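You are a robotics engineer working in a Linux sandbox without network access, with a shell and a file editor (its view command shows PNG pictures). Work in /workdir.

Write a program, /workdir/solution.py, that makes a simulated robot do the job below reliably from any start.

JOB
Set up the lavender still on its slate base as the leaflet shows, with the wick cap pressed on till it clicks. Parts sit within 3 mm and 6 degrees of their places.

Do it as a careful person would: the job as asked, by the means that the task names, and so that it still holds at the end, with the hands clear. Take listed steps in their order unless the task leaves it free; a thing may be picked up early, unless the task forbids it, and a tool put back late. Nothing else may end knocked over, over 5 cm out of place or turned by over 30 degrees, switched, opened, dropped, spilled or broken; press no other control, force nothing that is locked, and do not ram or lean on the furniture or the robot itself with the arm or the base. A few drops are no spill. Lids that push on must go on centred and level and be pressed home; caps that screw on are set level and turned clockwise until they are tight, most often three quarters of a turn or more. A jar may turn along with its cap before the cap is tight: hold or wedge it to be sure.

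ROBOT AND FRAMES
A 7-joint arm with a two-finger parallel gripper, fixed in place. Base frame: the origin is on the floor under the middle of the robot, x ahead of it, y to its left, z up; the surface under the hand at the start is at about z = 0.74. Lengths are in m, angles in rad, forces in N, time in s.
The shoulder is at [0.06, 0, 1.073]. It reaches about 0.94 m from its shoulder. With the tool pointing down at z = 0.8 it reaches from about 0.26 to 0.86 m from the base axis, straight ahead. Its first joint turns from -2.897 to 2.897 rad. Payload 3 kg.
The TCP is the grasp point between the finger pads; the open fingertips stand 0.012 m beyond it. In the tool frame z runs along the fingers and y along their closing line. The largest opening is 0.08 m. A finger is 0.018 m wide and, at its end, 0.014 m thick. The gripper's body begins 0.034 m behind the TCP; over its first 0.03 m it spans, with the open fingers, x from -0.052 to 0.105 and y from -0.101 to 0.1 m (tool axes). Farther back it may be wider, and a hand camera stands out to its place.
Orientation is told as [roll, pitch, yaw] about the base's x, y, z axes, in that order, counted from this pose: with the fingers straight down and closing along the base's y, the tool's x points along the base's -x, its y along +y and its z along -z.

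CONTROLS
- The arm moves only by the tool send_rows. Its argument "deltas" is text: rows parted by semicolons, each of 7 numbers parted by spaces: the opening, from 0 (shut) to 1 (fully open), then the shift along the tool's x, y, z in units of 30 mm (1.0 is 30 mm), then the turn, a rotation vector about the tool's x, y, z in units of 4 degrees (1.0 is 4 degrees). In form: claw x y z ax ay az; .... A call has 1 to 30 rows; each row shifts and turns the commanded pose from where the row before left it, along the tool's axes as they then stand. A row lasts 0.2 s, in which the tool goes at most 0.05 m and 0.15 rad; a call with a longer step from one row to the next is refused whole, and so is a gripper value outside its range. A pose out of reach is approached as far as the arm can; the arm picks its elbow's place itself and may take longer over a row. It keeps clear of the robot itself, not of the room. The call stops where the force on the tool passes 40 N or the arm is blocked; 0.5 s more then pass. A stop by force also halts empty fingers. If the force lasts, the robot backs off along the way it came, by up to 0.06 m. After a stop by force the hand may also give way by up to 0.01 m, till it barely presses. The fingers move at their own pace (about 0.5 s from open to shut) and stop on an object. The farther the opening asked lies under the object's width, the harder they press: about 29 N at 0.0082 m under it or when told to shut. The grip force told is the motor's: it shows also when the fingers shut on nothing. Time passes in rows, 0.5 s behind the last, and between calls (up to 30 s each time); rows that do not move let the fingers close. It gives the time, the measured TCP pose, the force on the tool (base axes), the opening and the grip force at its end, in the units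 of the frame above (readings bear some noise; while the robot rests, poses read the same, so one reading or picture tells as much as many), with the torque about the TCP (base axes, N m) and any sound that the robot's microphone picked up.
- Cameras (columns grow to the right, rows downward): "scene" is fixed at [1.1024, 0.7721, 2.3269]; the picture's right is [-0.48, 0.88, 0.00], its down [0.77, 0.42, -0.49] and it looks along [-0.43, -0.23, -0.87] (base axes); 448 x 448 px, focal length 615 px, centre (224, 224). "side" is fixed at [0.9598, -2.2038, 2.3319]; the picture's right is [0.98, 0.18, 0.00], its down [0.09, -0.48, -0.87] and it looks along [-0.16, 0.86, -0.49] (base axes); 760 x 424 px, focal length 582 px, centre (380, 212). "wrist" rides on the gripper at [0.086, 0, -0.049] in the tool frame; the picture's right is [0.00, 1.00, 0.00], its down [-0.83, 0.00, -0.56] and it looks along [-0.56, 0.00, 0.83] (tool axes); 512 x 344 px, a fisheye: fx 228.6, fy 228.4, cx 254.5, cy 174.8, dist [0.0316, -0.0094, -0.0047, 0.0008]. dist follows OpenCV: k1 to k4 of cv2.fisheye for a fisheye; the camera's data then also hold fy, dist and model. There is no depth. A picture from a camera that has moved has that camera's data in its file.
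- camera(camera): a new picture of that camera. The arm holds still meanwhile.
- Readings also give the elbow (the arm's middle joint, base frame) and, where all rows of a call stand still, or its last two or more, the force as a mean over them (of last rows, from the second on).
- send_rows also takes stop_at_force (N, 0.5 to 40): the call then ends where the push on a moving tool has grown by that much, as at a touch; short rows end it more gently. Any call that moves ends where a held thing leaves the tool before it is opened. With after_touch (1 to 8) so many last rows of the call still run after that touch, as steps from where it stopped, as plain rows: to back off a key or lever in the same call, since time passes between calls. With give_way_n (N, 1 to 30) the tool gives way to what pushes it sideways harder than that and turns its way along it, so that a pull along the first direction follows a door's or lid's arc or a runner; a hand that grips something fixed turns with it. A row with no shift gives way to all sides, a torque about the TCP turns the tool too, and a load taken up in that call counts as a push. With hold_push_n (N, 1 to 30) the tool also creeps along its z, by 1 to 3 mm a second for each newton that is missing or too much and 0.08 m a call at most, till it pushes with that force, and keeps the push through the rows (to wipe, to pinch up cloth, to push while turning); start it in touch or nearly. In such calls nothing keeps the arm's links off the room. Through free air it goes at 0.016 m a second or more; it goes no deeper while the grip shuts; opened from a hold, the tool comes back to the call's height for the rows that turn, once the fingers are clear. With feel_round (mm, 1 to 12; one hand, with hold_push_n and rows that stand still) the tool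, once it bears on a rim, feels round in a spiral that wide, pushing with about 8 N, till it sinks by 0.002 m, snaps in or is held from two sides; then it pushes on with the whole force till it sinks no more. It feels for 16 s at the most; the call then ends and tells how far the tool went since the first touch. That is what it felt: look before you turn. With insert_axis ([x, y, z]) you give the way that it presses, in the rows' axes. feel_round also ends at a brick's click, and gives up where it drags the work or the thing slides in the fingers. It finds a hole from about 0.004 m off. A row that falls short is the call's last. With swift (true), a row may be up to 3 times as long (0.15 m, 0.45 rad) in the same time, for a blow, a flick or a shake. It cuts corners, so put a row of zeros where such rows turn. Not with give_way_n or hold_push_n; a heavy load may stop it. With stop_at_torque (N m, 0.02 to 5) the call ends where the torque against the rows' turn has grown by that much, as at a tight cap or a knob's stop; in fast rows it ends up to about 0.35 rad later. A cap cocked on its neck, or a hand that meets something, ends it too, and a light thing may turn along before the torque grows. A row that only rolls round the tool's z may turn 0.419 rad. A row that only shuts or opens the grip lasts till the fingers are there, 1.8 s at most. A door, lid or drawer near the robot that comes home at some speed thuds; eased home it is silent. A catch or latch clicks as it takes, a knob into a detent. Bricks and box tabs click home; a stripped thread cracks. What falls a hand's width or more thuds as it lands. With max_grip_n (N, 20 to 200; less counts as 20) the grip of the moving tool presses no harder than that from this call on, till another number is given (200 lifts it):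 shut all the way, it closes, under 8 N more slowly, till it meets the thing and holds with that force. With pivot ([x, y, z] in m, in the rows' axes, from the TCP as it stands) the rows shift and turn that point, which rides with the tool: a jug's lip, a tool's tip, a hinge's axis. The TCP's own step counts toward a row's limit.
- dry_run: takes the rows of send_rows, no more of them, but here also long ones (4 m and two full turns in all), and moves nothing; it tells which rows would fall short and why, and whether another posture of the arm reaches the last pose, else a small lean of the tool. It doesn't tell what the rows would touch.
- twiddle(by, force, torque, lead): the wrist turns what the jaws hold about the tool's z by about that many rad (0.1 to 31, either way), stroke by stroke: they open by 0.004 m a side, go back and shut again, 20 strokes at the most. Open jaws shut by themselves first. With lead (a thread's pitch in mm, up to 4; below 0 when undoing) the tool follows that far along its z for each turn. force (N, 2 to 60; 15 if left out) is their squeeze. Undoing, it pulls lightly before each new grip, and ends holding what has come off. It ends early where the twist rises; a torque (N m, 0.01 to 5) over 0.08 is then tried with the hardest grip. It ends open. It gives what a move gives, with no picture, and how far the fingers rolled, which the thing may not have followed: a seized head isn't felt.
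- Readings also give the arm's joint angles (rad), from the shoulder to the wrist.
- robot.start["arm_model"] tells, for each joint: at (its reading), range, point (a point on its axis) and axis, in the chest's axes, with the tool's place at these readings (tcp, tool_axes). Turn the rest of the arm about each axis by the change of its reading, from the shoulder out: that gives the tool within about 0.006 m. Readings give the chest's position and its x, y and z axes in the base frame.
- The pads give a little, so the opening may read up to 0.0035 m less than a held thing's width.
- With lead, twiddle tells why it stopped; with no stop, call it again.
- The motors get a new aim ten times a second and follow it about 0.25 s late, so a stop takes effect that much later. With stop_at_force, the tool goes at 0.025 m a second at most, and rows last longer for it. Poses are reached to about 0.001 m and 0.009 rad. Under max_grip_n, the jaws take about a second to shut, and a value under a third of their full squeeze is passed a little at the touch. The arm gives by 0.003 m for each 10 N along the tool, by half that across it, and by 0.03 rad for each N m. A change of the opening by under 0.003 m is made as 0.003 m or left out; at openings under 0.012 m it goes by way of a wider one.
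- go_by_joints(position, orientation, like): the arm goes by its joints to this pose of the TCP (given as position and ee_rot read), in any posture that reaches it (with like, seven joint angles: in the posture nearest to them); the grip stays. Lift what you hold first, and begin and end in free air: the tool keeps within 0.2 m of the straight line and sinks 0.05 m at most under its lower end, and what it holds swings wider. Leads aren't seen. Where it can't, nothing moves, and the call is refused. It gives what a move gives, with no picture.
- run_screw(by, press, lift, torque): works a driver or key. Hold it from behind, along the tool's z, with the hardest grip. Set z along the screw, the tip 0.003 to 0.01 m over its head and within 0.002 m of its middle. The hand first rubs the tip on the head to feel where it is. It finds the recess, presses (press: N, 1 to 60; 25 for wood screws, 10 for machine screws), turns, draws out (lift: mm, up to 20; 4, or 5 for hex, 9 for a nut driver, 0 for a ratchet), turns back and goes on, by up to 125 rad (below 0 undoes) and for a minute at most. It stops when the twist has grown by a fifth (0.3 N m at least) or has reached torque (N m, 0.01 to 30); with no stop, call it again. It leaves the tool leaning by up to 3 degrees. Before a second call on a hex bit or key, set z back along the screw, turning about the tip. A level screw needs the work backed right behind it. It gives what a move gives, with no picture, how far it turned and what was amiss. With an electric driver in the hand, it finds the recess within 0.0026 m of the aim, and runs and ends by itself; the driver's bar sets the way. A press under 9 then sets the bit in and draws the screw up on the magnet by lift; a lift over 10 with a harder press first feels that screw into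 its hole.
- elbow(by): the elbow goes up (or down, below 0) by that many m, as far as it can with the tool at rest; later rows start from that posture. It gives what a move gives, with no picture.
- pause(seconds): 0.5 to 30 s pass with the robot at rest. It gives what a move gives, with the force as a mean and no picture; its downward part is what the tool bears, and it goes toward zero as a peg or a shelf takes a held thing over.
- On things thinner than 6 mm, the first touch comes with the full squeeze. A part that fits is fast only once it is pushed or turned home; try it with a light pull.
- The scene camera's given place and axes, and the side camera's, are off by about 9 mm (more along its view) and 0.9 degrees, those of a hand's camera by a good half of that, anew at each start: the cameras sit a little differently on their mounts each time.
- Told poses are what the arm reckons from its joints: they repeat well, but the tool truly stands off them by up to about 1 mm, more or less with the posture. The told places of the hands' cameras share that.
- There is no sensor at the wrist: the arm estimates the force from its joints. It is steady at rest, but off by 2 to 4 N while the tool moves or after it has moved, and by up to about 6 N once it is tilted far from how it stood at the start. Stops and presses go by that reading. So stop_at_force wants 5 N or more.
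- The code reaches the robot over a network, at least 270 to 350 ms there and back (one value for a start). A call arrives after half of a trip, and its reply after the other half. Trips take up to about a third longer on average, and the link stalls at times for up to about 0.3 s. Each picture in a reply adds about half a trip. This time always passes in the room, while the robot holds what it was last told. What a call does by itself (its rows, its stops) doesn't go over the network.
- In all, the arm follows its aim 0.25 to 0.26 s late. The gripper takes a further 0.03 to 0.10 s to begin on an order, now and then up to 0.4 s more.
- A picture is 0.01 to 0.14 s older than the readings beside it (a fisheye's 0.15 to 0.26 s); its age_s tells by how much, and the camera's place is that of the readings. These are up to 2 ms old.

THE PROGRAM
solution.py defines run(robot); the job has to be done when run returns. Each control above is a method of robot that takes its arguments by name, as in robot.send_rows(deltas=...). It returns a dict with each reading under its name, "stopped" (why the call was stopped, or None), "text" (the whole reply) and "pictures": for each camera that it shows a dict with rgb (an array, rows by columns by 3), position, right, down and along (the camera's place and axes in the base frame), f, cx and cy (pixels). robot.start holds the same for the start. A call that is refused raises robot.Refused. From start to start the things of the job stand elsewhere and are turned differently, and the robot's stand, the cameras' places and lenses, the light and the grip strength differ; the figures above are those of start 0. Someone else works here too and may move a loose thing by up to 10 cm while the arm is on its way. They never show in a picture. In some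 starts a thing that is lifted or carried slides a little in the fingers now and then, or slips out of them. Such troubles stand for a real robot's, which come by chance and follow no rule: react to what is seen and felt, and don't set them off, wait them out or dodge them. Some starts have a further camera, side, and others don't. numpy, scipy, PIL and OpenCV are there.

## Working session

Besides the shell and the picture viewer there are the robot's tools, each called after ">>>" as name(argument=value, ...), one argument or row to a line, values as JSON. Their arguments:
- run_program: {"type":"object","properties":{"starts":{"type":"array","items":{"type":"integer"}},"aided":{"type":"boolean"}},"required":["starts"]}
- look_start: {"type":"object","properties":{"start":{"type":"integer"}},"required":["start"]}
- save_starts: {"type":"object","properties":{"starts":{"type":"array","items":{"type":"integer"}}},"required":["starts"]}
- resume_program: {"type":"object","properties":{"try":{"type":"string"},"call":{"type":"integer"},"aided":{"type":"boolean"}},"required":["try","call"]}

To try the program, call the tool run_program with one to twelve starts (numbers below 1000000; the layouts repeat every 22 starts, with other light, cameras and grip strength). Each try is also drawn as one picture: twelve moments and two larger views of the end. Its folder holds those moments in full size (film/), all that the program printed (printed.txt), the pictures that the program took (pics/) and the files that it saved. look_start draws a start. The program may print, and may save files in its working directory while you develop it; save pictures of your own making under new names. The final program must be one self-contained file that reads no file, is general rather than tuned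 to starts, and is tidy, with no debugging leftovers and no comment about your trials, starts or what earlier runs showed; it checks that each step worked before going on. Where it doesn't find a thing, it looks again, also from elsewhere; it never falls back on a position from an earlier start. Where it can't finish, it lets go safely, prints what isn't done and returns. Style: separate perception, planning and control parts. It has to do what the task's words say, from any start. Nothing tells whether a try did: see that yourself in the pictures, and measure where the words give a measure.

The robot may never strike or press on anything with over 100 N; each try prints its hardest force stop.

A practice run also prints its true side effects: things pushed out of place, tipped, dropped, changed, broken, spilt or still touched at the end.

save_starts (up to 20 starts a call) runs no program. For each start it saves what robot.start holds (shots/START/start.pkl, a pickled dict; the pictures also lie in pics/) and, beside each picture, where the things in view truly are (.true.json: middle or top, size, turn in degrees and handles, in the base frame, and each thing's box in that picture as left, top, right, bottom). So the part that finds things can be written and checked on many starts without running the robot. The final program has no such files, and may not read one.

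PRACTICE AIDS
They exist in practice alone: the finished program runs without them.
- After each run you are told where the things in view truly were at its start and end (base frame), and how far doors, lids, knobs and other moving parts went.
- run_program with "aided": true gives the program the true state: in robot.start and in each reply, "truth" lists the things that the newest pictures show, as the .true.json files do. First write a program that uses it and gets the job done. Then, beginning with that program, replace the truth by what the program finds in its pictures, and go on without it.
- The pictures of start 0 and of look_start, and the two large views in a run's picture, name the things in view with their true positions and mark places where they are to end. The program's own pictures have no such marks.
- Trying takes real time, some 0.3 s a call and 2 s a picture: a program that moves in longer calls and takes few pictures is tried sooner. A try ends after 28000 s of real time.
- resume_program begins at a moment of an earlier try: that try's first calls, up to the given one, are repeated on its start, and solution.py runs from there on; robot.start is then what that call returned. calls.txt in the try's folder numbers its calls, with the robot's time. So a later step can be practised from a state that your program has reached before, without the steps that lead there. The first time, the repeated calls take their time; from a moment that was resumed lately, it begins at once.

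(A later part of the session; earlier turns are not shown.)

```bash
cd /workdir/dev/src; cat f1_job.py g_dev.py; cat ../lg.sh ../x3.py ../build.sh
```

```text
# ======================================================================================
# The job
# ======================================================================================

class Scout:
    """Carries the camera about to find things."""

    SURVEY_HEIGHT = 1.05
    # Azimuth (degrees) and distance from the shoulder.
    SURVEY_STOPS = [(0, 0.40), (24, 0.40), (48, 0.40), (72, 0.40), (96, 0.40),
                    (92, 0.62), (70, 0.62), (48, 0.62), (26, 0.62), (4, 0.62)]
    SURVEY_STRETCH = (0.4, 0.4), 0.6
    # Over a spot: drawn in by, twist, pitch.
    CALIBRATION_STOPS = [(0.03, -1.4, 0), (0, 0, 0.35), (0.05, 0, -0.15),
                         (0, 1.5, 0), (0, 3.0, 0), (0, 3.0, -0.3)]
    ROUND_STOPS = [(0, -1.4, 0), (0.02, 0, 0), (0, 1.5, 0), (0, 3.0, 0)]

    def __init__(self, station):
        self.station, self.scene, self.surveys = station, station.scene, 0

    def views_from(self, tools):
        station, views = self.station, []
        station.hand.set_fingers(Hand.SPAN)
        for tool in tools:
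            path = station.route(tool)
            try:
                if path is not None:
                    station.hand.travel(path)
                    views.append(station.camera.look())
            except Blocked:
                station.hand.withdraw()
        return views

    def survey(self):
        """Views of the whole table, from other places each time."""
        aside, twist = [(0, 0), (10, 0.7), (-8, -0.7)][self.surveys % 3]
        self.surveys += 1
        return self.views_from(
            self.station.arm.tool_at(np.radians(azimuth + aside), distance, self.SURVEY_HEIGHT, twist)
            for azimuth, distance in self.SURVEY_STOPS)

    def look_round(self, spot, stops=ROUND_STOPS):
        """Close views of a spot from all sides. For a far spot the hand leans outward."""
        arm, scene = self.station.arm, self.scene
        azimuth, distance = arm.polar(pose(spot) @ DOWN)[:2]
        tops = [body.cloud()[:, 2].max() for body in scene.near(pose(spot))
                if body.shape is not LEAFLET]
        height = max(scene.level + 0.16, max(tops, default=0) + 0.045)
        lean = np.clip((distance - 0.62) / 0.5, 0, 0.45)
        distance = np.clip(distance - (height - scene.level) * np.tan(lean), 0.3, 0.72)
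        return self.views_from(arm.tool_at(azimuth, distance - drawn_in, height, twist,
                                           -lean * np.sin(twist), pitch - lean * np.cos(twist))
                               for drawn_in, twist, pitch in stops)

    def explore(self):
        """Finds the slate, calibrates the camera on it and finds the parts."""
        camera, scene = self.station.camera, self.scene
        for _ in range(4):
            scene.slate, scene.fixtures = None, []
            views = self.survey()
            camera.learn_colours(views)
            if self.find_base(views) and self.calibrate(views):
                break
        else:
            raise Trouble("the slate wasn't found")
        found = scene.take_stock(views, *self.SURVEY_STRETCH) or self.follow_leads([])
        if not (found or any(self.search() for _ in range(3))):
            raise Trouble(f"not to be found: {', '.join(step.name for step in scene.missing())}")

    def find_base(self, views):
        scene = self.scene
        volume = ColourVolume(views, *self.SURVEY_STRETCH, scene.level)
        scene.slate = find_slate(volume, views)
        if scene.slate:
            scene.fixtures += filter(None, [find_leaflet(volume, views, [scene.slate])])
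        return scene.slate

    def calibrate(self, earlier_views):
        views = self.look_round(self.scene.slate.middle, self.CALIBRATION_STOPS)
        slate = self.scene.slate
        for _ in range(3):
            mount, slate, spread = calibrate(views, slate)
            dev_note("cal", spread=spread, mount=mount, slate=slate.frame)  # DEV
            self.station.camera.remount(mount if spread < 2 else CAMERA_MOUNT, views + earlier_views)
        self.scene.slate = slate
        return spread < 0.35

    def examine(self, spot, visited):
        visited.append(spot[:2])
        views = self.look_round(spot)
        return bool(views) and self.scene.take_stock(views, spot, 0.22)

    def follow_leads(self, visited):
        """Looks closer at the likeliest spots not yet visited, till all is accounted for."""
        leads = list(self.scene.leads)
        for _ in range(3):
            leads = [lead for lead in leads
                     if all(np.linalg.norm(lead[:2] - spot) > 0.06 for spot in visited)]
            if not leads:
                return False
            if self.examine(leads[0], visited):
                return True
            leads = self.scene.leads[:1] + leads
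        return False

    def search(self, spot=None):
        """Looks round the spot and then, while something is missing, all over the table.
        Tells whether everything is accounted for."""
        visited = []
        return (spot is not None and (self.examine(spot, visited) or self.follow_leads(visited))
                or self.scene.take_stock(self.survey(), *self.SURVEY_STRETCH)
                or self.follow_leads(visited))


class Fitter:
    """Takes parts and sets them down. The load is the held part in the tool's frame."""

    SEATED = 1.8 * MM

    def __init__(self, station):
        self.station, self.hand, self.scene = station, station.hand, station.scene
        self.look = station.camera.look
        self.transfer, self.load, self.load_as_taken = None, None, None

    # ---- Taking a part -------------------------------------------------------------------

    def line_up(self, plan):
        """Brings the hand over the part of the transfer that `plan` gives and finds the part
        there exactly. Where it turns out to be turned or shifted, plans again."""
        scene, turn = self.scene, np.pi
        for _ in range(5):
            self.transfer = transfer = plan()
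            if transfer is None:
                raise Trouble("there is no way to take the part")
            expected, grip = transfer.body, transfer.grip
            self.hand.set_fingers(grip.opening)
            self.station.go(grip.backed_off(transfer.tool(expected)))
            if not (expected.stands and expected.shape in (RING, COIL)):
                turn = 0.12
            views, others = [self.look()], scene.near(expected.frame, expected)
            body, quality = settle(expected, views, 6 * MM, others, turn)
            if quality < 0.55:
                body, quality = best_of([(body, quality), settle(expected, views, 14 * MM, others)])
            dev_note("look", body=body, was=expected, quality=quality, grip=grip.tool, cost=transfer.cost, to=transfer.step and transfer.step.name)  # DEV
            if quality < PLAUSIBLE:
                raise Trouble("a part isn't where it was", expected.middle)
            scene.loose[scene.loose.index(expected)] = transfer.body = body
            if angle_between(expected.frame, body.frame) < 0.1 and gap(expected.frame, body.frame) < 7 * MM:
                return transfer
            turn = 0.12
        raise Trouble("a part can't be made out", expected.middle)

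    def take(self):
        hand, transfer = self.hand, self.transfer
        body, grip = transfer.body, transfer.grip
        goal = transfer.tool(body)
        way = goal[:3, :3] @ grip.way
        hand.follow(straight(hand.tool, grip.backed_off(goal, 40 * MM), 10 * MM))
        if not (hand.approach(goal, np.array([22, 8, 0]) * MM, way) and hand.grasp(grip.width)):
            hand.set_fingers(grip.opening)
            hand.withdraw(way=way)
            raise Blocked("the fingers didn't get hold of a part", body.middle)
        view = self.look()
        self.scene.loose.remove(body)
        self.scene.last_rests[body.shape] = [body.frame]
        held = inverse(view.tool) @ body.frame @ transfer.turn
        dev_note("shut", held=held, shown=refine(body, [view], IN_SEAT)[1])  # DEV
        centred = (inverse(grip.tool) - held)[1, 3]
        self.load = self.load_as_taken = Body(body.shape, shifted(held, (0, centred, 0)))
        hand.withdraw()

    # ---- Setting it down -----------------------------------------------------------------

    def check_load(self):
        view = self.look()
        self.load = fit_load(self.load, view)
        return view

    def carry(self, target, depth):
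        """Brings the load over the target. Gives a view from there."""
        self.station.go(raised(target @ inverse(self.load.frame), depth + 30 * MM), self.load)
        return self.check_load()

    def slate_in(self, view, *in_front):
        scene = self.scene
        slate, shown = refine(scene.slate, [view], ON_TABLE, [*in_front, *scene.built()])
        dev_note("slate", slate=slate, was=scene.slate, shown=shown)  # DEV
        if shown < 0.45:
            raise Trouble("the slate isn't where it was", scene.slate.middle)
        if gap(slate.frame, scene.slate.frame) > 1.5 * MM:
            scene.slate = slate
        return slate

    def insert(self, target, depth, feel):
        """Lowers the load into its seat at the target. Gives how far it then stands proud."""
        hand, goal = self.hand, target @ inverse(self.load.frame)

        def proud():
            return (hand.tool @ self.load.frame - target)[2, 3]

        if (hand.approach(goal, depth + np.array([16, 8, 2.5]) * MM)
                and not hand.sink((hand.tool - goal)[2, 3] + 8 * MM)):
            self.load = self.load_as_taken
            dev_note("sunk", touched=False)  # DEV
            return np.inf
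        dev_note("sunk", proud=proud() * 1000, miss=(hand.tool @ self.load.frame - target)[:3, 3])  # DEV
        if proud() > self.SEATED:
            self.check_load()
        if proud() > self.SEATED:
            hand.press(10)
            dev_note("pushed", proud=proud() * 1000)  # DEV
        if proud() > self.SEATED and feel:
            hand.press(10, rows=5, feel_round=4)
            dev_note("felt", proud=proud() * 1000, text=hand.reading["text"])  # DEV
        return proud()

    def hover(self, target):
        """Lowers the load to a target at which it is to touch nothing."""
        goal = target @ inverse(self.load.frame)
        return 0.0 if self.hand.approach(goal, np.array([24, 16, 11, 5, 0]) * MM) else np.inf

    def install(self):
        scene, hand, step = self.scene, self.hand, self.transfer.step
        turn = inverse(raised(scene.slate.frame @ step.place, step.drop)) @ self.transfer.target
        place = scene.seat(step) @ turn
        for attempt in range(3):
            view = self.carry(scene.slate.frame @ place, step.depth)
            slate = self.slate_in(view, Body(step.shape, view.tool @ self.load.frame))
            if step.drop:
                proud = self.hover(raised(slate.frame @ place, step.drop))
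            else:
                proud = self.insert(slate.frame @ place, step.depth, feel=attempt > 0)
            if (proud < np.clip(0.4 * step.depth, self.SEATED, 4.5 * MM)
                    or step.shape is CAP and hand.heard_click):
                break
            hand.withdraw(step.depth + 30 * MM)
        else:
            raise Trouble(f"the {step.name} won't go in", slate.middle)
        hand.let_go(self.transfer.grip)
        scene.placed[step.name] = Body(step.shape, place)
        if proud > self.SEATED and step.shape is not CAP:
            raise Trouble(f"the {step.name} may sit high", (slate.frame @ place)[:3, 3])

    def set_down(self, target):
        """Sets the load down on the table or in a holder; it has to be found again."""
        depth = 14 * MM
        for attempt in range(3):
            if attempt:
                self.hand.withdraw(depth + 30 * MM)
            self.carry(target, depth)
            if self.insert(target, depth, feel=attempt > 0) < 6 * MM:
                break
        self.hand.let_go(self.transfer.grip)
        self.scene.last_rests[self.load.shape] = [target]

    # ---- Finishing and checking a step ---------------------------------------------------

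    def measure(self, step):
        """The placed part, as a view from where the hand is shows it."""
        scene, view = self.scene, self.look()
        slate, others = self.slate_in(view), scene.built(step.name)
        part = Body(step.shape, slate.frame @ scene.placed[step.name].frame)
        part, _ = search(part, [view], shifts_within(3 * MM if step.drop else MM, 0.5 * MM), others)
        part, shown = refine(part, [view], IN_SEAT, others)
        dev_note("measure", off=inverse(slate.frame @ step.place) @ part.frame, shown=shown, misfit=misfit(part.frame, slate.frame @ scene.aim(step), step.shape))  # DEV
        if shown < 0.35:
            raise Trouble(f"the {step.name} isn't seen in its place", part.middle)
        scene.placed[step.name] = Body(step.shape, inverse(slate.frame) @ part.frame)
        return misfit(part.frame, slate.frame @ scene.aim(step), step.shape)

    def stance_over(self, step, height, opening):
        """Brings the hand over a placed part. Gives the pose at which the lowest edge of
        the fingertips is at this height on the part's axis."""
        part = Body(step.shape, self.scene.slate.frame @ self.scene.placed[step.name].frame)
        grips = [Grip(tool, opening - 14 * MM, upward(tool))
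                 for pitch in np.radians(range(-32, 33, 8))
                 for tool in [pose(height * UP) @ tip(pitch) @ DOWN
                              @ pose((9 * MM * np.sign(pitch), 0, -12 * MM))]]
        transfer = self.station.planner(step.name).transfer(part, grips, part.frame @ part.shape.turns())
        if transfer is None:
            raise Trouble(f"the {step.name} can't be reached")
        self.hand.set_fingers(opening)
        self.station.go(raised(transfer.tool(part), 30 * MM))
        return transfer.tool(part)

    def touch(self, goal):
        hand = self.hand
        if hand.approach(goal, np.array([16, 8, 3]) * MM) and hand.sink(8 * MM):
            return
        hand.withdraw()
        raise Trouble("the fingertips didn't meet the part where it should be")

    def press_home(self, step):
        """Presses on the cap, to both sides of its wick, till it clicks."""
        hand = self.hand
        self.touch(self.stance_over(step, 18 * MM, 12.5 * MM))
        for force in (12, 18, 22, 26, 30):
            if hand.heard_click:
                break
            hand.press(force)
        dev_note("pressed", clicked=hand.heard_click, force=force)  # DEV
        hand.withdraw()
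        if not hand.heard_click:
            raise Trouble(f"the {step.name} didn't click")

    def centre(self, step):
        """Slides a part that was let fall to the middle of its place with a light touch."""
        scene = self.scene
        goal = self.stance_over(step, step.shape.high[2], 0)
        self.touch(goal)
        off = (scene.placed[step.name].frame - step.place)[:3, 3] * [1, 1, 0]
        self.hand.press(4, -scene.slate.frame[:3, :3] @ off)
        self.hand.withdraw()
        self.hand.set_fingers(Hand.SPAN)

    def finish(self, step):
        """Checks that the part sits well, and does what is left to do for it."""
        off = self.measure(step)
        for _ in range(4):
            if step.drop and off > 0.6:
                self.centre(step)
                off = self.measure(step)
        if off > SITS_WELL:
            raise Trouble(f"the {step.name} sits badly", apply(self.scene.slate.frame, step.place[:3, 3]))
        if step.shape is CAP and not self.hand.heard_click:
            self.press_home(step)


class Job:
    """Takes the leaflet's steps in their order and deals with what goes wrong."""

    ROUNDS_A_STEP = 12

    def __init__(self, robot):
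        self.station = Station(robot)
        self.scout, self.fitter = Scout(self.station), Fitter(self.station)
        self.hand, self.scene = self.station.hand, self.station.scene
        self.strategy = Strategy(self.station.arm, self.scene)
        self.finished, self.looked_ahead = set(), False

    def undone(self):
        self.finished &= set(self.scene.placed)
        return [step for step in self.scene.steps if step.name not in self.finished]

    def move_part(self, plan):
        """One transfer, as `plan` gives it. If it fails, the part goes back to where it was."""
        fitter = self.fitter
        try:
            transfer = fitter.line_up(plan)
            fitter.take()
            if transfer.step:
                fitter.install()
            else:
                fitter.set_down(transfer.target)
                self.scout.search(transfer.target[:3, 3])
        except Trouble as trouble:
            if isinstance(trouble, Blocked):
                self.strategy.shun(fitter.transfer)
            if self.hand.held_width:
                self.hand.withdraw(30 * MM)
                fitter.set_down(transfer.body.frame @ transfer.turn)
                self.scene.loose.append(transfer.body)
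            raise

    def look_ahead(self):
        """Before the still grows tall, moves a part out from behind it."""
        body = self.strategy.part_walled_in()
        self.looked_ahead = body is None or self.strategy.aside(body) is None
        if not self.looked_ahead:
            self.move_part(lambda: self.strategy.aside(self.scene.loose_near(body)))

    def advance(self):
        """Finishes a part that has been placed, or else moves the next one."""
        undone = self.undone()
        step = next((step for step in undone if step.name in self.scene.placed), undone[0])
        if step.name in self.scene.placed:
            self.fitter.finish(step)
            self.finished.add(step.name)
        elif step.shape is LEG and not self.looked_ahead:
            self.look_ahead()
        else:
            self.move_part(lambda: self.strategy.next_transfer(step))
        if not self.undone():
            self.scout.search(self.scene.slate.middle)

    def run(self):
        self.scout.explore()
        rounds = Counter()
        while self.undone():
            name = self.undone()[0].name
            DEV["step"] = name  # DEV
            dev_state(self)  # DEV
            rounds[name] += 1
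            if rounds[name] > self.ROUNDS_A_STEP:
                raise Trouble(f"the {name} has been tried often enough")
            try:
                self.advance()
            except Trouble as trouble:
                print(f"At the {name}: {trouble}.")
                dev_note("trouble", what=str(trouble), tool=self.hand.tool)  # DEV
                dev_scene(self.scene, "before")  # DEV
                spot = self.hand.tool[:3, 3] if trouble.spot is None else trouble.spot
                self.step_back(40 * MM)
                self.scout.search(spot)

    def step_back(self, height=0.1):
        """Sets down whatever is still held, and takes the hand away."""
        hand = self.hand
        if hand.held_width:
            hand.sink(hand.tool[2, 3] - self.scene.level)
            hand.set_fingers(hand.width + 14 * MM)
        hand.withdraw(height)


def run(robot):
    DEV["on"] = True; DEV["start"] = {k: v for k, v in robot.start.items() if k in ("arm_model", "chest position")}  # DEV
    job = Job(robot)
    for part in (job.run, job.step_back):
        try:
            part()
        except (Trouble, robot.Refused) as trouble:
            print(f"Stopped: {trouble}.")
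    undone = [step.name for step in job.undone()]
    print(f"Not done: {', '.join(undone)}." if undone else "The still is set up.")
import pickle as _pickle, sys as _sys, time as _time, resource as _resource  # DEV
DEV = dict(calls=0, pics=0, on=False)  # DEV
def _fmt(v):  # DEV
    if isinstance(v, Body): v = v.frame  # DEV
    if isinstance(v, np.ndarray) and v.shape == (4, 4): return f"{np.round(v[:3, 3] * 1000, 1).tolist()}/{np.round(np.degrees(rotvec_of(v)), 1).tolist()}"  # DEV
    if isinstance(v, np.ndarray): return str(np.round(v * 1000, 1).tolist())  # DEV
    if isinstance(v, float): return f"{v:.3g}"  # DEV
    if isinstance(v, str) and "\n" in v: return " | ".join(l for l in v.split("\n") if not l.startswith(("clock", "position", "ee_rot", "wrist_t", "gripper_", "joint", "elbow", "chest", "contact_f")))  # DEV
    return str(v)  # DEV
def _names(): return {v: k for k, v in globals().items() if isinstance(v, Shape)}  # DEV
def _log(entry, line):  # DEV
    if not DEV["on"]:  # DEV
        if DEV.get("print"): print(line)  # DEV
        return  # DEV
    with open("log.pkl", "ab") as f: _pickle.dump(entry, f)  # DEV
    with open("log.txt", "a") as f: f.write(line + "\n")  # DEV
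def dev_call(hand, rows, options):  # DEV
    r = hand.reading; DEV["calls"] += 1  # DEV
    _log(dict(kind="call", rows=np.array(rows), options=options, reading={k: v for k, v in r.items() if k != "pictures"}),  # DEV
         f"   c{DEV['calls']} t{r['clock']} n{len(rows)} { {k: v for k, v in options.items() if k != 'insert_axis'} or ''} p{r['position']} F{r['contact_force']} w{r['gripper_width']} g{r['gripper_force']} {_fmt(r['text'])}")  # DEV
def dev_picture(camera, view, reply):  # DEV
    f = _sys._getframe(2); tag = f.f_code.co_name; DEV["calls"] += 1; DEV["pics"] += 1  # DEV
    _log(dict(kind="pic", tag=tag, step=DEV.get("step"), picture=reply["pictures"]["wrist"], tool=view.tool, opening=view.opening, truth=reply.get("truth"), mount=camera.mount, table=camera.table),  # DEV
         f"   pic {DEV['pics'] - 1} {tag} {_resource.getrusage(0).ru_maxrss // 1024}MB")  # DEV
def dev_note(kind, **what):  # DEV
    _log(dict(kind=kind, step=DEV.get("step"), **{k: v.frame if isinstance(v, Body) else v for k, v in what.items()}), f"{kind} [{DEV.get('step')}] " + " ".join(f"{k}={_fmt(v)}" for k, v in what.items()))  # DEV
def dev_scene(scene, kind="scene"):  # DEV
    n = _names(); pack = lambda bodies: [(n[b.shape], b.frame) for b in bodies]  # DEV
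    _log(dict(kind=kind, step=DEV.get("step"), slate=scene.slate and scene.slate.frame, fixtures=pack(scene.fixtures), loose=pack(scene.loose), placed={k: b.frame for k, b in scene.placed.items()}, ground=scene.ground),  # DEV
         kind + f" placed {len(scene.placed)} missing {[s.name for s in scene.missing()]} " + " ".join(f"{n[b.shape]}{np.round(b.middle, 3).tolist()}t{np.degrees(tilt_of(b.frame)):.0f}" for b in scene.loose if not b.stands))  # DEV
def dev_state(job):  # DEV
    dev_scene(job.scene, "state"); s = job.scene; c = job.station.camera; n = _names()  # DEV
    _log(dict(kind="more", call=DEV["calls"], step=DEV["step"], finished=set(job.finished), rack_holes=s.rack_holes, last_rests={n[k]: v for k, v in s.last_rests.items()}, mount=c.mount, table=c.table, offsets=c.offsets, click=job.hand.heard_click, start=DEV.get("start")), f"round at call {DEV['calls']}")  # DEV
def dev_drop(station, path, load):  # DEV
    if load is None or not DEV.get("drops"): return  # DEV
    name = _names()[load.shape]  # DEV
    if name not in DEV["drops"] or DEV["rng"].random() > (0.35 if name == "LEG" else 1): return  # DEV
    DEV["drops"].remove(name); hand = station.hand  # DEV
    k = int(DEV["rng"].uniform(0, 0.75) * len(path)); poses = [hand.tool, *path[:k + 2]]  # DEV
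    steps = [inverse(a) @ b for a, b in zip(poses, poses[1:])]; w = hand.width + 10 * MM  # DEV
    dev_note("drop", name=name, at=poses[-1] @ load.frame, k=k, n=len(path))  # DEV
    hand.held_width = None; hand.send(steps + [np.eye(4)], [0] * (len(steps) - 2) + [w] * 3); hand.asked = w  # DEV
    raise Trouble("a part slipped out of the fingers")  # DEV
# usage: lg.sh run first last
grep -n -v -E "^   |^slate|^state|^round|^shut|^cal|^before" /workdir/runs/$1/log.txt | sed -e 's/seated_shown/s/; s/free_shown/f/; s/ held=[^k]*kept/ kept/; s/ was=[^q]*quality/ q/; s/\.0\([],]\)/\1/g; s/, /,/g' | sed -n "$2,$3p" | cut -c1-${4:-190}

_run = run
def run(robot):
    table = {0.4012: "BUCKET", 0.4198: "LEG RING", -0.0169: "BURNER LEG COLUMN PIPE", 0.3938: "BEAKER LEG BOILER HEAD",
             0.4546: "CAP RING COIL CARTRIDGE PIPE", -0.0694: "BURNER BEAKER BUCKET HEAD",
             0.2984: "LEG BOILER COLUMN CARTRIDGE PIPE", 0.1888: "CAP LEG BUCKET COIL"}
    key = min(table, key=lambda x: abs(x - robot.start["position"][0]))
    DEV["rng"] = np.random.default_rng(int(abs(key) * 1e4))
    DEV["drops"] = table[key].split()
    print("drops", DEV["drops"])
    _run(robot)
cd /workdir; cat $(ls dev/src/*.py | LC_ALL=C sort) > dev/sol.py
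```

```bash
cd /workdir; sh dev/build.sh; grep -v "# DEV" dev/sol.py > solution.py; python -c "import solution"; cd runs; sh ../dev/lg.sh 014_start2 1 200 230
```

```text
43:scene placed 0 missing [] 
51:look [burner] body=[386.9,175.5,741.7]/[0,0,0] q=0.836 grip=[0,0,20.8]/[-0,-172,-0] cost=3.02 to=burner
62:load [burner] kept=0.695 merit=0.695 slid=[-0.4,0.3,0.2]/[0.1,-0.3,0] most=0.571
68:sunk [burner] proud=0.107 miss=[-0.2,0.7,0.1]
75:measure [burner] off=[0.9,-0.5,0]/[-0,-0,-60] shown=0.747 misfit=0.348
81:look [beaker] body=[522.7,281.8,741.7]/[0,0,0] q=0.788 grip=[0,0,28]/[0,180,0] cost=0.807 to=beaker
90:drop [beaker] name=BEAKER at=[514.9,386.7,798.6]/[-0,-0,21.9] k=3 n=13
92:trouble [beaker] what=a part slipped out of the fingers tool=[515.7,387.4,826.9]/[-34.1,176.5,0.2]
105:inspect [beaker] name=burner s=0.756 f=0.754 off=0.414 part=[1.2,-0.2,0.1]/[0,-0,-60]
106:stray [beaker] shape=BEAKER body=[522.7,328.8,783.7]/[0,180,0] quality=0.756 middle=[515.7,387.4,826.9]
107:scene placed 1 missing [] BEAKER[0.523,0.329,0.763]t180
114:look [beaker] body=[521.8,329.3,783.7]/[0,180,0] q=0.843 grip=[0,0,12]/[0,45,0] cost=19.9 to=None
125:load [beaker] kept=0.748 merit=0.748 slid=[-0.4,0.4,-0.1]/[0.1,-0.2,0.3] most=0.577
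130:sunk [beaker] proud=-2.16 miss=[0.8,-0.1,-2.2]
145:inspect [beaker] name=burner s=0.827 f=0.833 off=0.533 part=[1.6,-0.3,0.1]/[-0,0,-60.1]
146:stray [beaker] shape=BEAKER body=[648.4,181.6,761]/[-103.7,38.7,103.2] quality=0.778 middle=[635.1,187.3,774.9]
147:scene placed 1 missing [] BEAKER[0.633,0.195,0.761]t90
154:look [beaker] body=[647.1,182.5,761]/[-103.7,38.6,103.2] q=0.802 grip=[-8.8,0,40.8]/[0,135,0] cost=8.81 to=None
165:load [beaker] kept=0.304 merit=0.734 slid=[0.6,0.4,2.3]/[-0.1,0.2,0.4] most=2.39
170:sunk [beaker] proud=-0.48 miss=[0.2,-0.5,-0.5]
185:inspect [beaker] name=burner s=0.857 f=0.858 off=0.552 part=[1.6,-0.3,0.1]/[-0,-0,-60.1]
186:stray [beaker] shape=BEAKER body=[626.4,197.1,781.2]/[0.6,179.9,0.4] quality=0.784 middle=[622.8,197.7,745.2]
187:scene placed 1 missing [] BEAKER[0.626,0.197,0.76]t180
194:look [beaker] body=[626.4,196.4,781.2]/[0.6,179.9,0.4] q=0.523 grip=[0,0,12]/[0,45,0] cost=19.8 to=None
205:load [beaker] kept=0.821 merit=0.821 slid=[-0.8,0.4,-1]/[0.1,-0.2,0.6] most=1.14
210:sunk [beaker] proud=-2.34 miss=[-0.2,0.4,-2.3]
225:inspect [beaker] name=burner s=0.799 f=0.802 off=0.619 part=[1.8,-0.3,0.1]/[-0,0,-60]
226:stray [beaker] shape=BEAKER body=[640.4,183.5,761.7]/[-105.4,36.3,105.4] quality=0.801 middle=[635.1,187.3,774.9]
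227:scene placed 1 missing [] BEAKER[0.624,0.196,0.762]t90
233:look [beaker] body=[639,183.6,761.7]/[-105.2,36.6,105.2] q=0.906 grip=[-3.1,0,34.6]/[0,130,0] cost=7.94 to=None
244:load [beaker] kept=0.696 merit=0.739 slid=[0.6,0.3,1.1]/[-0.1,0.7,0.5] most=1.36
249:sunk [beaker] proud=0.654 miss=[0.1,0.1,0.7]
264:inspect [beaker] name=burner s=0.823 f=0.804 off=0.52 part=[1.5,-0.3,0.1]/[-0,-0,-60]
265:stray [beaker] shape=BEAKER body=[628.9,190.5,741.7]/[0,0,0] quality=0.794 middle=[625.5,195.4,748.6]
266:scene placed 1 missing [] 
274:look [beaker] body=[628.7,190.8,741.7]/[0,0,0] q=0.811 grip=[0,0,28]/[0,180,0] cost=0.012 to=beaker
285:load [beaker] kept=0.822 merit=0.822 slid=[-0.8,0.2,-0.1]/[-0.1,-0.6,-0] most=1.09
291:sunk [beaker] proud=0.159 miss=[0.7,-0.3,0.2]
298:measure [beaker] off=[-0.4,-0.1,-0]/[-0,-0,-48] shown=0.907 misfit=0.152
304:look [wick cap] body=[404.5,362.3,741.7]/[0,0,0] q=0.652 grip=[0,0,15.5]/[0,180,0] cost=1.22 to=wick cap
312:trouble [wick cap] what=the fingers didn't get hold of a part tool=[404.6,362.4,817.7]/[105.7,-145.7,0.4]
324:inspect [wick cap] name=beaker s=0.846 f=0.846 off=0.17 part=[-0.1,-0.5,0]/[-0,-0,-48.2]
325:inspect [wick cap] name=burner s=0.858 f=0.834 off=0.513 part=[1.3,-0.8,0.1]/[-0,-0,-60]
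326:doubt [wick cap] shape=CAP body=[404.5,362.3,741.7]/[0,0,0] quality=0.0062
327:stray [wick cap] shape=CAP body=[402,297.5,741.7]/[0,0,0] quality=0.827 middle=[404.5,362.3,754.4]
328:scene placed 2 missing [] 
334:look [wick cap] body=[401.3,297.6,741.7]/[0,0,0] q=0.904 grip=[0,0,17.8]/[-0,-164,-0] cost=2.5 to=wick cap
345:load [wick cap] kept=0.77 merit=0.77 slid=[0.1,0.3,0.2]/[0.1,-0.1,0.1] most=0.343
351:sunk [wick cap] proud=1.43 miss=[0.2,0.3,1.4]
358:measure [wick cap] off=[1.2,-1,0]/[-0,-0,-48] shown=0.898 misfit=0.256
367:pressed [wick cap] clicked=True force=22
377:look [leg 1] body=[144.4,531.2,750.7]/[0,0,0] q=0.873 grip=[0,0,55]/[0,180,0] cost=0.0882 to=leg 1
388:load [leg 1] kept=0.603 merit=0.603 slid=[-0,0.6,0]/[0.1,0.1,-0] most=0.639
394:sunk [leg 1] proud=-0.182 miss=[0.1,-0.1,-0.2]
401:measure [leg 1] off=[0.5,-0,-0]/[-0,-0,-84] shown=0.877 misfit=0.169
408:look [leg 2] body=[171.8,501.5,750.7]/[0,0,0] q=0.891 grip=[0,0,55]/[0,180,0] cost=0.197 to=leg 2
417:drop [leg 2] name=LEG at=[395.9,521.2,840.4]/[-0,-0,59.3] k=8 n=20
419:trouble [leg 2] what=a part slipped out of the fingers tool=[395.5,520.2,895]/[-88.6,156.6,-0.5]
432:inspect [leg 2] name=leg 1 s=0.937 f=0.947 off=0.211 part=[0.6,0.2,0]/[-0,-0,-84]
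433:inspect [leg 2] name=wick cap s=0.908 f=0.909 off=0.101 part=[0.8,-0.7,0]/[-0,-0,-48]
434:inspect [leg 2] name=beaker s=0.894 f=0.888 off=0.191 part=[-0.5,0.2,0]/[-0,-0,-48]
435:doubt [leg 2] shape=CARTRIDGE body=[349.3,474.6,741.7]/[0,0,0] quality=0.00438
436:stray [leg 2] shape=LEG body=[187.7,600.5,748.7]/[-74.9,65.4,74.9] quality=0.521 middle=[395.5,520.2,895]
437:stray [leg 2] shape=CARTRIDGE body=[326.8,435.8,741.7]/[0,0,0] quality=0.805 middle=[395.5,520.2,895]
438:scene placed 4 missing ['leg 6','cartridge'] 
450:inspect [leg 2] name=leg 1 s=0.934 f=0.926 off=0.28 part=[0.8,0.2,0]/[-0,-0,-84.1]
451:inspect [leg 2] name=beaker s=0.9 f=0.911 off=0.0982 part=[-0.2,-0.2,0.1]/[-0,-0,-48]
452:stray [leg 2] shape=LEG body=[422.3,482.2,748.7]/[-99.8,43,99.8] quality=0.657 middle=[326.8,435.8,753.9]
453:stray [leg 2] shape=CARTRIDGE body=[326.8,435.8,741.7]/[0,0,0] quality=0.783 middle=[326.8,435.8,753.9]
454:scene placed 4 missing ['leg 6'] 
466:inspect [leg 2] name=beaker s=0.905 f=0.885 off=0.214 part=[-0.6,-0.3,0.1]/[-0,-0,-48.1]
467:stray [leg 2] shape=LEG body=[100.2,712.9,745.2]/[-51.3,80,50.5] quality=0.406 middle=[182.8,636.2,748.7]
468:scene placed 4 missing ['leg 6'] 
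482:stray [leg 2] shape=LEG body=[93.1,706.5,748.7]/[-43.7,82.1,43.7] quality=0.417 middle=[115.2,745.6,744.7]
483:scene placed 4 missing [] LEG[0.113,0.736,0.749]t90
491:look [leg 2] body=[92,706.4,748.7]/[-43.7,82.1,43.7] q=0.446 grip=[-7,0,44]/[0,90,0] cost=13.5 to=None
499:trouble [leg 2] what=the fingers didn't get hold of a part tool=[116.5,743.1,815.2]/[85.1,-158.5,0.1]
514:doubt [leg 2] shape=LEG body=[92,706.4,748.7]/[-43.7,82.1,43.7] quality=0.336
515:scene placed 4 missing [] LEG[0.112,0.736,0.749]t90
523:look [leg 2] body=[72.2,712.9,748.7]/[-30.6,86.2,30.6] q=0.311 grip=[9.4,0,47.4]/[-0,-110,-0] cost=8.38 to=leg 4
528:look [leg 2] body=[76.3,768.6,741.7]/[0,0,87.2] q=0.842 grip=[40.9,23.6,15.5]/[90,155.9,0] cost=0.688 to=None
540:load [leg 2] kept=0.779 merit=0.779 slid=[0.4,0.2,-0.5]/[-0.3,-0.1,-0.4] most=0.609
545:sunk [leg 2] proud=0.105 miss=[0.1,0.5,0.1]
560:inspect [leg 2] name=leg 1 s=0.948 f=0.899 off=0.394 part=[1.1,0.3,0]/[-0,-0,-84]
561:inspect [leg 2] name=wick cap s=0.793 f=0.798 off=0.162 part=[1.2,-0.6,0]/[-0,0,-48]
562:stray [leg 2] shape=RING body=[620.3,200.8,741.7]/[0,0,60.4] quality=0.705 middle=[620,200,741.7]
563:scene placed 4 missing [] LEG[0.1,0.736,0.749]t90
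571:look [leg 2] body=[81.5,709.1,748.7]/[-36.2,84.6,36.2] q=0 grip=[9.4,0,58.4]/[-0,-110,-0] cost=7.64 to=leg 4
572:trouble [leg 2] what=a part isn't where it was tool=[68.6,709.6,813]/[-53.7,151.6,9.5]
587:doubt [leg 2] shape=LEG body=[72.2,712.9,748.7]/[-30.6,86.2,30.6] quality=0.000368
588:stray [leg 2] shape=LEG body=[209,589.8,748.7]/[-12.2,89.4,12.2] quality=0.47 middle=[100.1,735.7,748.7]
589:scene placed 4 missing ['leg 6'] 
603:inspect [leg 2] name=leg 1 s=0.972 f=0.971 off=0.218 part=[0.6,-0.2,0]/[-0,-0,-83.9]
604:inspect [leg 2] name=wick cap s=0.763 f=0.839 off=0.219 part=[1.1,-0.9,0]/[-0,0,-48]
605:inspect [leg 2] name=beaker s=0.936 f=0.944 off=0.275 part=[-0.7,-0.4,0.1]/[-0,-0,-48]
606:stray [leg 2] shape=LEG body=[287.9,654,748.7]/[-105.4,36.3,105.4] quality=0.363 middle=[243.7,599.5,748.7]
607:scene placed 4 missing ['leg 6'] 
621:inspect [leg 2] name=beaker s=0.912 f=0.925 off=0.253 part=[-0.8,0,0.1]/[-0,-0,-47.9]
622:stray [leg 2] shape=LEG body=[286.9,654.3,748.7]/[-104.7,37.1,104.7] quality=0.382 middle=[259.6,676.2,748.7]
623:scene placed 4 missing ['leg 6'] 
637:inspect [leg 2] name=beaker s=0.892 f=0.834 off=0.211 part=[-0.5,-0.4,0.1]/[-0,-0,-47.9]
638:stray [leg 2] shape=LEG body=[167.1,442.4,750.7]/[0,0,0] quality=0.709 middle=[192.5,671.6,748.7]
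639:scene placed 4 missing ['leg 6'] 
665:inspect [leg 2] name=leg 1 s=0.825 f=0.827 off=0.178 part=[0.5,-0.2,0]/[-0,-0,-84]
666:inspect [leg 2] name=wick cap s=0.786 f=0.867 off=0.188 part=[0.8,-1,0]/[-0,-0,-48]
667:inspect [leg 2] name=beaker s=0.909 f=0.88 off=0.189 part=[-0.5,-0.3,0.1]/[-0,-0,-48.1]
668:stray [leg 2] shape=LEG body=[283.1,646.2,748.7]/[-102.1,40.2,102.1] quality=0.475 middle=[400,400]
669:scene placed 4 missing ['leg 6'] 
680:inspect [leg 2] name=leg 1 s=0.918 f=0.909 off=0.252 part=[0.6,0.5,0]/[0,-0,-84]
681:inspect [leg 2] name=wick cap s=0.857 f=0.861 off=0.0355 part=[0.8,-0.5,0]/[-0,-0,-48]
682:inspect [leg 2] name=beaker s=0.871 f=0.877 off=0.168 part=[-0.3,0.4,0]/[-0,-0,-48]
683:stray [leg 2] shape=LEG body=[422,481.6,748.7]/[-99.8,42.9,99.8] quality=0.734 middle=[562.2,454.8,766.7]
684:scene placed 4 missing ['leg 6'] 
697:inspect [leg 2] name=leg 1 s=0.933 f=0.911 off=0.198 part=[0.6,-0,0]/[-0,-0,-84]
698:inspect [leg 2] name=wick cap s=0.892 f=0.904 off=0.137 part=[0.8,-0.8,0]/[-0,-0,-48]
699:inspect [leg 2] name=beaker s=0.901 f=0.881 off=0.174 part=[-0.5,-0,0]/[0,-0,-48]
700:stray [leg 2] shape=LEG body=[237.2,576.9,748.7]/[-36.2,84.6,36.2] quality=0.573 middle=[397.3,507.8,748.7]
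701:scene placed 4 missing ['leg 6'] 
709:look [leg 2] body=[112,501,750.7]/[0,0,0] q=0.892 grip=[0,0,55]/[0,180,0] cost=0.264 to=leg 2
720:load [leg 2] kept=0.75 merit=0.75 slid=[-0.2,0.4,-0.1]/[0.5,0.1,-0] most=0.536
726:sunk [leg 2] proud=0.0487 miss=[0.3,-0,0]
733:measure [leg 2] off=[0,-0.4,-0]/[-0,-0,-96] shown=0.846 misfit=0.144
740:look [leg 3] body=[199.1,472.4,750.7]/[0,0,0] q=0.88 grip=[0,0,55]/[0,180,0] cost=0.399 to=leg 3
751:load [leg 3] kept=0.788 merit=0.788 slid=[-0,0.2,0]/[0.2,0.2,0] most=0.31
757:sunk [leg 3] proud=0.16 miss=[-0.6,0,0.2]
764:measure [leg 3] off=[0.7,0.4,-0]/[-0,-0,-36] shown=0.949 misfit=0.264
770:look [leg 4] body=[139.3,471.9,750.7]/[0,0,0] q=0.887 grip=[0,0,55]/[0,180,0] cost=0.513 to=leg 4
781:load [leg 4] kept=0.72 merit=0.72 slid=[0.1,0.4,-0.2]/[0.5,0.3,-0] most=0.554
787:sunk [leg 4] proud=0.0755 miss=[0.3,0.5,0.1]
794:measure [leg 4] off=[0.5,-0.8,-0]/[-0,-0,-72] shown=0.843 misfit=0.303
800:look [leg 5] body=[166.9,442.5,750.7]/[0,0,0] q=0.881 grip=[0,0,55]/[0,180,0] cost=0.785 to=leg 5
809:trouble [leg 5] what=a part slipped out of the fingers tool=[167.4,441.9,865.6]/[-18.5,178.8,0.2]
821:inspect [leg 5] name=leg 4 s=0.948 f=0.936 off=0.384 part=[0.8,-0.8,-0]/[-0,-0,-72]
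822:inspect [leg 5] name=leg 3 s=0.994 f=0.966 off=0.308 part=[0.9,0,-0]/[-0,-0,-36]
823:inspect [leg 5] name=leg 1 s=0.944 f=0.955 off=0.314 part=[0.9,-0.1,0]/[-0,-0,-84]
824:stray [leg 5] shape=LEG body=[239,578.2,748.7]/[-110.8,29,110.8] quality=0.532 middle=[167.4,441.9,865.6]
825:stray [leg 5] shape=LEG body=[239,578.2,748.7]/[-110.8,29,110.8] quality=0.532 middle=[167.4,441.9,865.6]
826:scene placed 7 missing ['leg 5','leg 6'] 
838:inspect [leg 5] name=leg 4 s=0.948 f=0.933 off=0.371 part=[1,-0.5,0]/[-0,-0,-72]
839:inspect [leg 5] name=leg 3 s=0.956 f=0.976 off=0.387 part=[1.1,0.2,0]/[-0,-0,-36]
840:inspect [leg 5] name=leg 1 s=0.984 f=0.955 off=0.191 part=[0.6,-0.2,0]/[-0,-0,-84]
841:inspect [leg 5] name=beaker s=0.898 f=0.901 off=0.243 part=[-0.7,-0.2,0]/[-0,-0,-48.2]
842:stray [leg 5] shape=LEG body=[276.5,616.2,748.7]/[-77.6,63.5,77.6] quality=0.338 middle=[207.6,595.8,748.7]
843:stray [leg 5] shape=LEG body=[276.5,616.2,748.7]/[-77.6,63.5,77.6] quality=0.338 middle=[207.6,595.8,748.7]
844:scene placed 7 missing ['leg 5','leg 6'] 
857:inspect [leg 5] name=leg 4 s=0.942 f=0.944 off=0.233 part=[0.6,-0.4,0]/[-0,-0,-72]
858:inspect [leg 5] name=leg 3 s=0.953 f=0.956 off=0.149 part=[0.4,0.1,0]/[-0,-0,-36]
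859:inspect [leg 5] name=wick cap s=0.783 f=0.855 off=0.206 part=[0.9,-1,-0]/[-0,-0,-48]
860:inspect [leg 5] name=beaker s=0.937 f=0.94 off=0.311 part=[-0.9,-0.2,0]/[-0,-0,-47.9]
861:stray [leg 5] shape=LEG body=[289.9,632.9,748.7]/[-97.2,45.9,97.2] quality=0.361 middle=[269.4,651.5,748.7]
862:stray [leg 5] shape=LEG body=[289.9,632.9,748.7]/[-97.2,45.9,97.2] quality=0.361 middle=[269.4,651.5,748.7]
863:scene placed 7 missing ['leg 5','leg 6'] 
889:inspect [leg 5] name=leg 4 s=0.909 f=0.934 off=0.277 part=[0.6,-0.5,0]/[-0,-0,-72]
890:inspect [leg 5] name=leg 3 s=0.944 f=0.956 off=0.177 part=[0.5,-0.1,0]/[-0,-0,-36]
891:inspect [leg 5] name=leg 2 s=0.905 f=0.912 off=0.0869 part=[0.1,0.2,-0]/[-0,-0,-96]
892:inspect [leg 5] name=leg 1 s=0.893 f=0.898 off=0.133 part=[0.4,-0,0]/[-0,-0,-84]
893:inspect [leg 5] name=wick cap s=0.82 f=0.82 off=0.118 part=[0.7,-0.8,-0]/[-0,-0,-48]
894:inspect [leg 5] name=beaker s=0.878 f=0.914 off=0.291 part=[-0.9,-0.1,0]/[-0,-0,-48.1]
895:stray [leg 5] shape=LEG body=[203.2,691.7,748.7]/[12,89.4,-12] quality=0.409 middle=[400,400]
896:stray [leg 5] shape=LEG body=[203.2,691.7,748.7]/[12,89.4,-12] quality=0.409 middle=[400,400]
897:scene placed 7 missing ['leg 5','leg 6'] 
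911:inspect [leg 5] name=leg 4 s=0.969 f=0.971 off=0.32 part=[0.8,-0.5,0.1]/[-0,-0,-72]
912:inspect [leg 5] name=beaker s=0.884 f=0.859 off=0.242 part=[-0.7,-0.3,0]/[-0,-0,-48.1]
913:stray [leg 5] shape=LEG body=[176.4,655.9,748.7]/[-30.1,86.3,30.1] quality=0.431 middle=[198.2,662.1,748.7]
914:stray [leg 5] shape=LEG body=[209.1,581.2,748.7]/[-20.3,88.3,20.3] quality=0.41 middle=[198.2,662.1,748.7]
915:scene placed 7 missing [] LEG[0.205,0.678,0.749]t90 LEG[0.242,0.597,0.749]t90
923:look [leg 5] body=[172.6,660.4,748.7]/[-23.8,87.7,23.8] q=0.363 grip=[-7,0,44]/[0,90,0] cost=16.1 to=None
929:look [leg 5] body=[171.2,651.8,748.7]/[-23.6,87.7,23.6] q=0.343 grip=[9.4,0,47.4]/[-0,-110,-0] cost=7.23 to=None
934:look [leg 5] body=[170.1,651.9,748.7]/[-23.1,87.8,23.1] q=0.354 grip=[9.4,0,58.4]/[-0,-110,-0] cost=7.22 to=None
942:trouble [leg 5] what=the fingers didn't get hold of a part tool=[237.8,690.6,814.3]/[166.8,44.2,-29.4]
958:inspect [leg 5] name=leg 4 s=0.966 f=0.972 off=0.277 part=[0.7,-0.4,0.1]/[-0,-0,-72]
959:inspect [leg 5] name=leg 3 s=0.955 f=0.965 off=0.0515 part=[0.2,0,0]/[-0,-0,-36]
960:inspect [leg 5] name=beaker s=0.917 f=0.925 off=0.283 part=[-0.7,-0.4,0]/[-0,-0,-48.1]
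961:doubt [leg 5] shape=RING body=[230.5,636.6,741.7]/[0,0,63.5] quality=0.272
962:doubt [leg 5] shape=LEG body=[170.1,651.9,748.7]/[-23.1,87.8,23.1] quality=0.402
963:doubt [leg 5] shape=LEG body=[209.1,581.2,748.7]/[-20.3,88.3,20.3] quality=0.271
964:stray [leg 5] shape=LEG body=[248.4,580.7,748.7]/[-38.3,84,38.3] quality=0.376 middle=[201.4,669.6,748.7]
965:stray [leg 5] shape=RING body=[241,638,741.7]/[0,0,75.2] quality=0.827 middle=[201.4,669.6,748.7]
966:scene placed 7 missing ['leg 6'] LEG[0.201,0.67,0.749]t90
980:inspect [leg 5] name=leg 4 s=0.95 f=0.949 off=0.259 part=[0.6,-0.5,0.1]/[-0,-0,-72]
981:inspect [leg 5] name=leg 3 s=0.931 f=0.938 off=0.167 part=[0.5,-0,0]/[-0,-0,-36]
982:inspect [leg 5] name=leg 1 s=0.963 f=0.973 off=0.139 part=[0.3,-0.3,0]/[-0,-0,-84]
983:inspect [leg 5] name=wick cap s=0.794 f=0.859 off=0.23 part=[0.8,-1.1,-0]/[-0,-0,-48]
984:inspect [leg 5] name=beaker s=0.931 f=0.927 off=0.268 part=[-0.8,-0.3,0]/[-0,-0,-48]
985:doubt [leg 5] shape=LEG body=[170.1,651.9,748.7]/[-23.1,87.8,23.1] quality=0.293
986:stray [leg 5] shape=LEG body=[286,672.8,748.7]/[-121.7,11.4,121.7] quality=0.372 middle=[272,607.9,748.7]
987:stray [leg 5] shape=LEG body=[286,672.8,748.7]/[-121.7,11.4,121.7] quality=0.372 middle=[272,607.9,748.7]
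988:scene placed 7 missing ['leg 5','leg 6'] 
1002:inspect [leg 5] name=leg 4 s=0.886 f=0.885 off=0.203 part=[0.6,-0.3,0.1]/[-0,-0,-72]
1003:inspect [leg 5] name=leg 3 s=0.943 f=0.951 off=0.259 part=[0.7,0.3,0]/[-0,-0,-36]
1004:inspect [leg 5] name=leg 2 s=0.95 f=0.943 off=0.109 part=[-0.1,0.3,0]/[-0,-0,-96]
1005:inspect [leg 5] name=leg 1 s=0.943 f=0.938 off=0.136 part=[0.4,0,0]/[-0,-0,-84]
1006:inspect [leg 5] name=wick cap s=0.887 f=0.896 off=0.119 part=[0.7,-0.8,-0]/[-0,0,-48]
1007:inspect [leg 5] name=beaker s=0.872 f=0.876 off=0.201 part=[-0.6,0.2,0]/[0.1,-0,-48]
1008:stray [leg 5] shape=LEG body=[253.3,575.5,748.7]/[-42.8,82.4,42.8] quality=0.491 middle=[424.2,531.1,766.7]
1009:stray [leg 5] shape=LEG body=[253.3,575.5,748.7]/[-42.8,82.4,42.8] quality=0.491 middle=[424.2,531.1,766.7]
1010:scene placed 7 missing ['leg 5','leg 6'] 
1024:inspect [leg 5] name=leg 4 s=0.928 f=0.91 off=0.238 part=[0.7,-0.3,0.1]/[0,-0,-72]
1025:inspect [leg 5] name=leg 3 s=0.93 f=0.926 off=0.129 part=[0.4,0.1,0.1]/[-0,-0,-36]
1026:inspect [leg 5] name=leg 2 s=0.942 f=0.962 off=0.131 part=[-0.4,0,0.1]/[-0,-0,-96]
```

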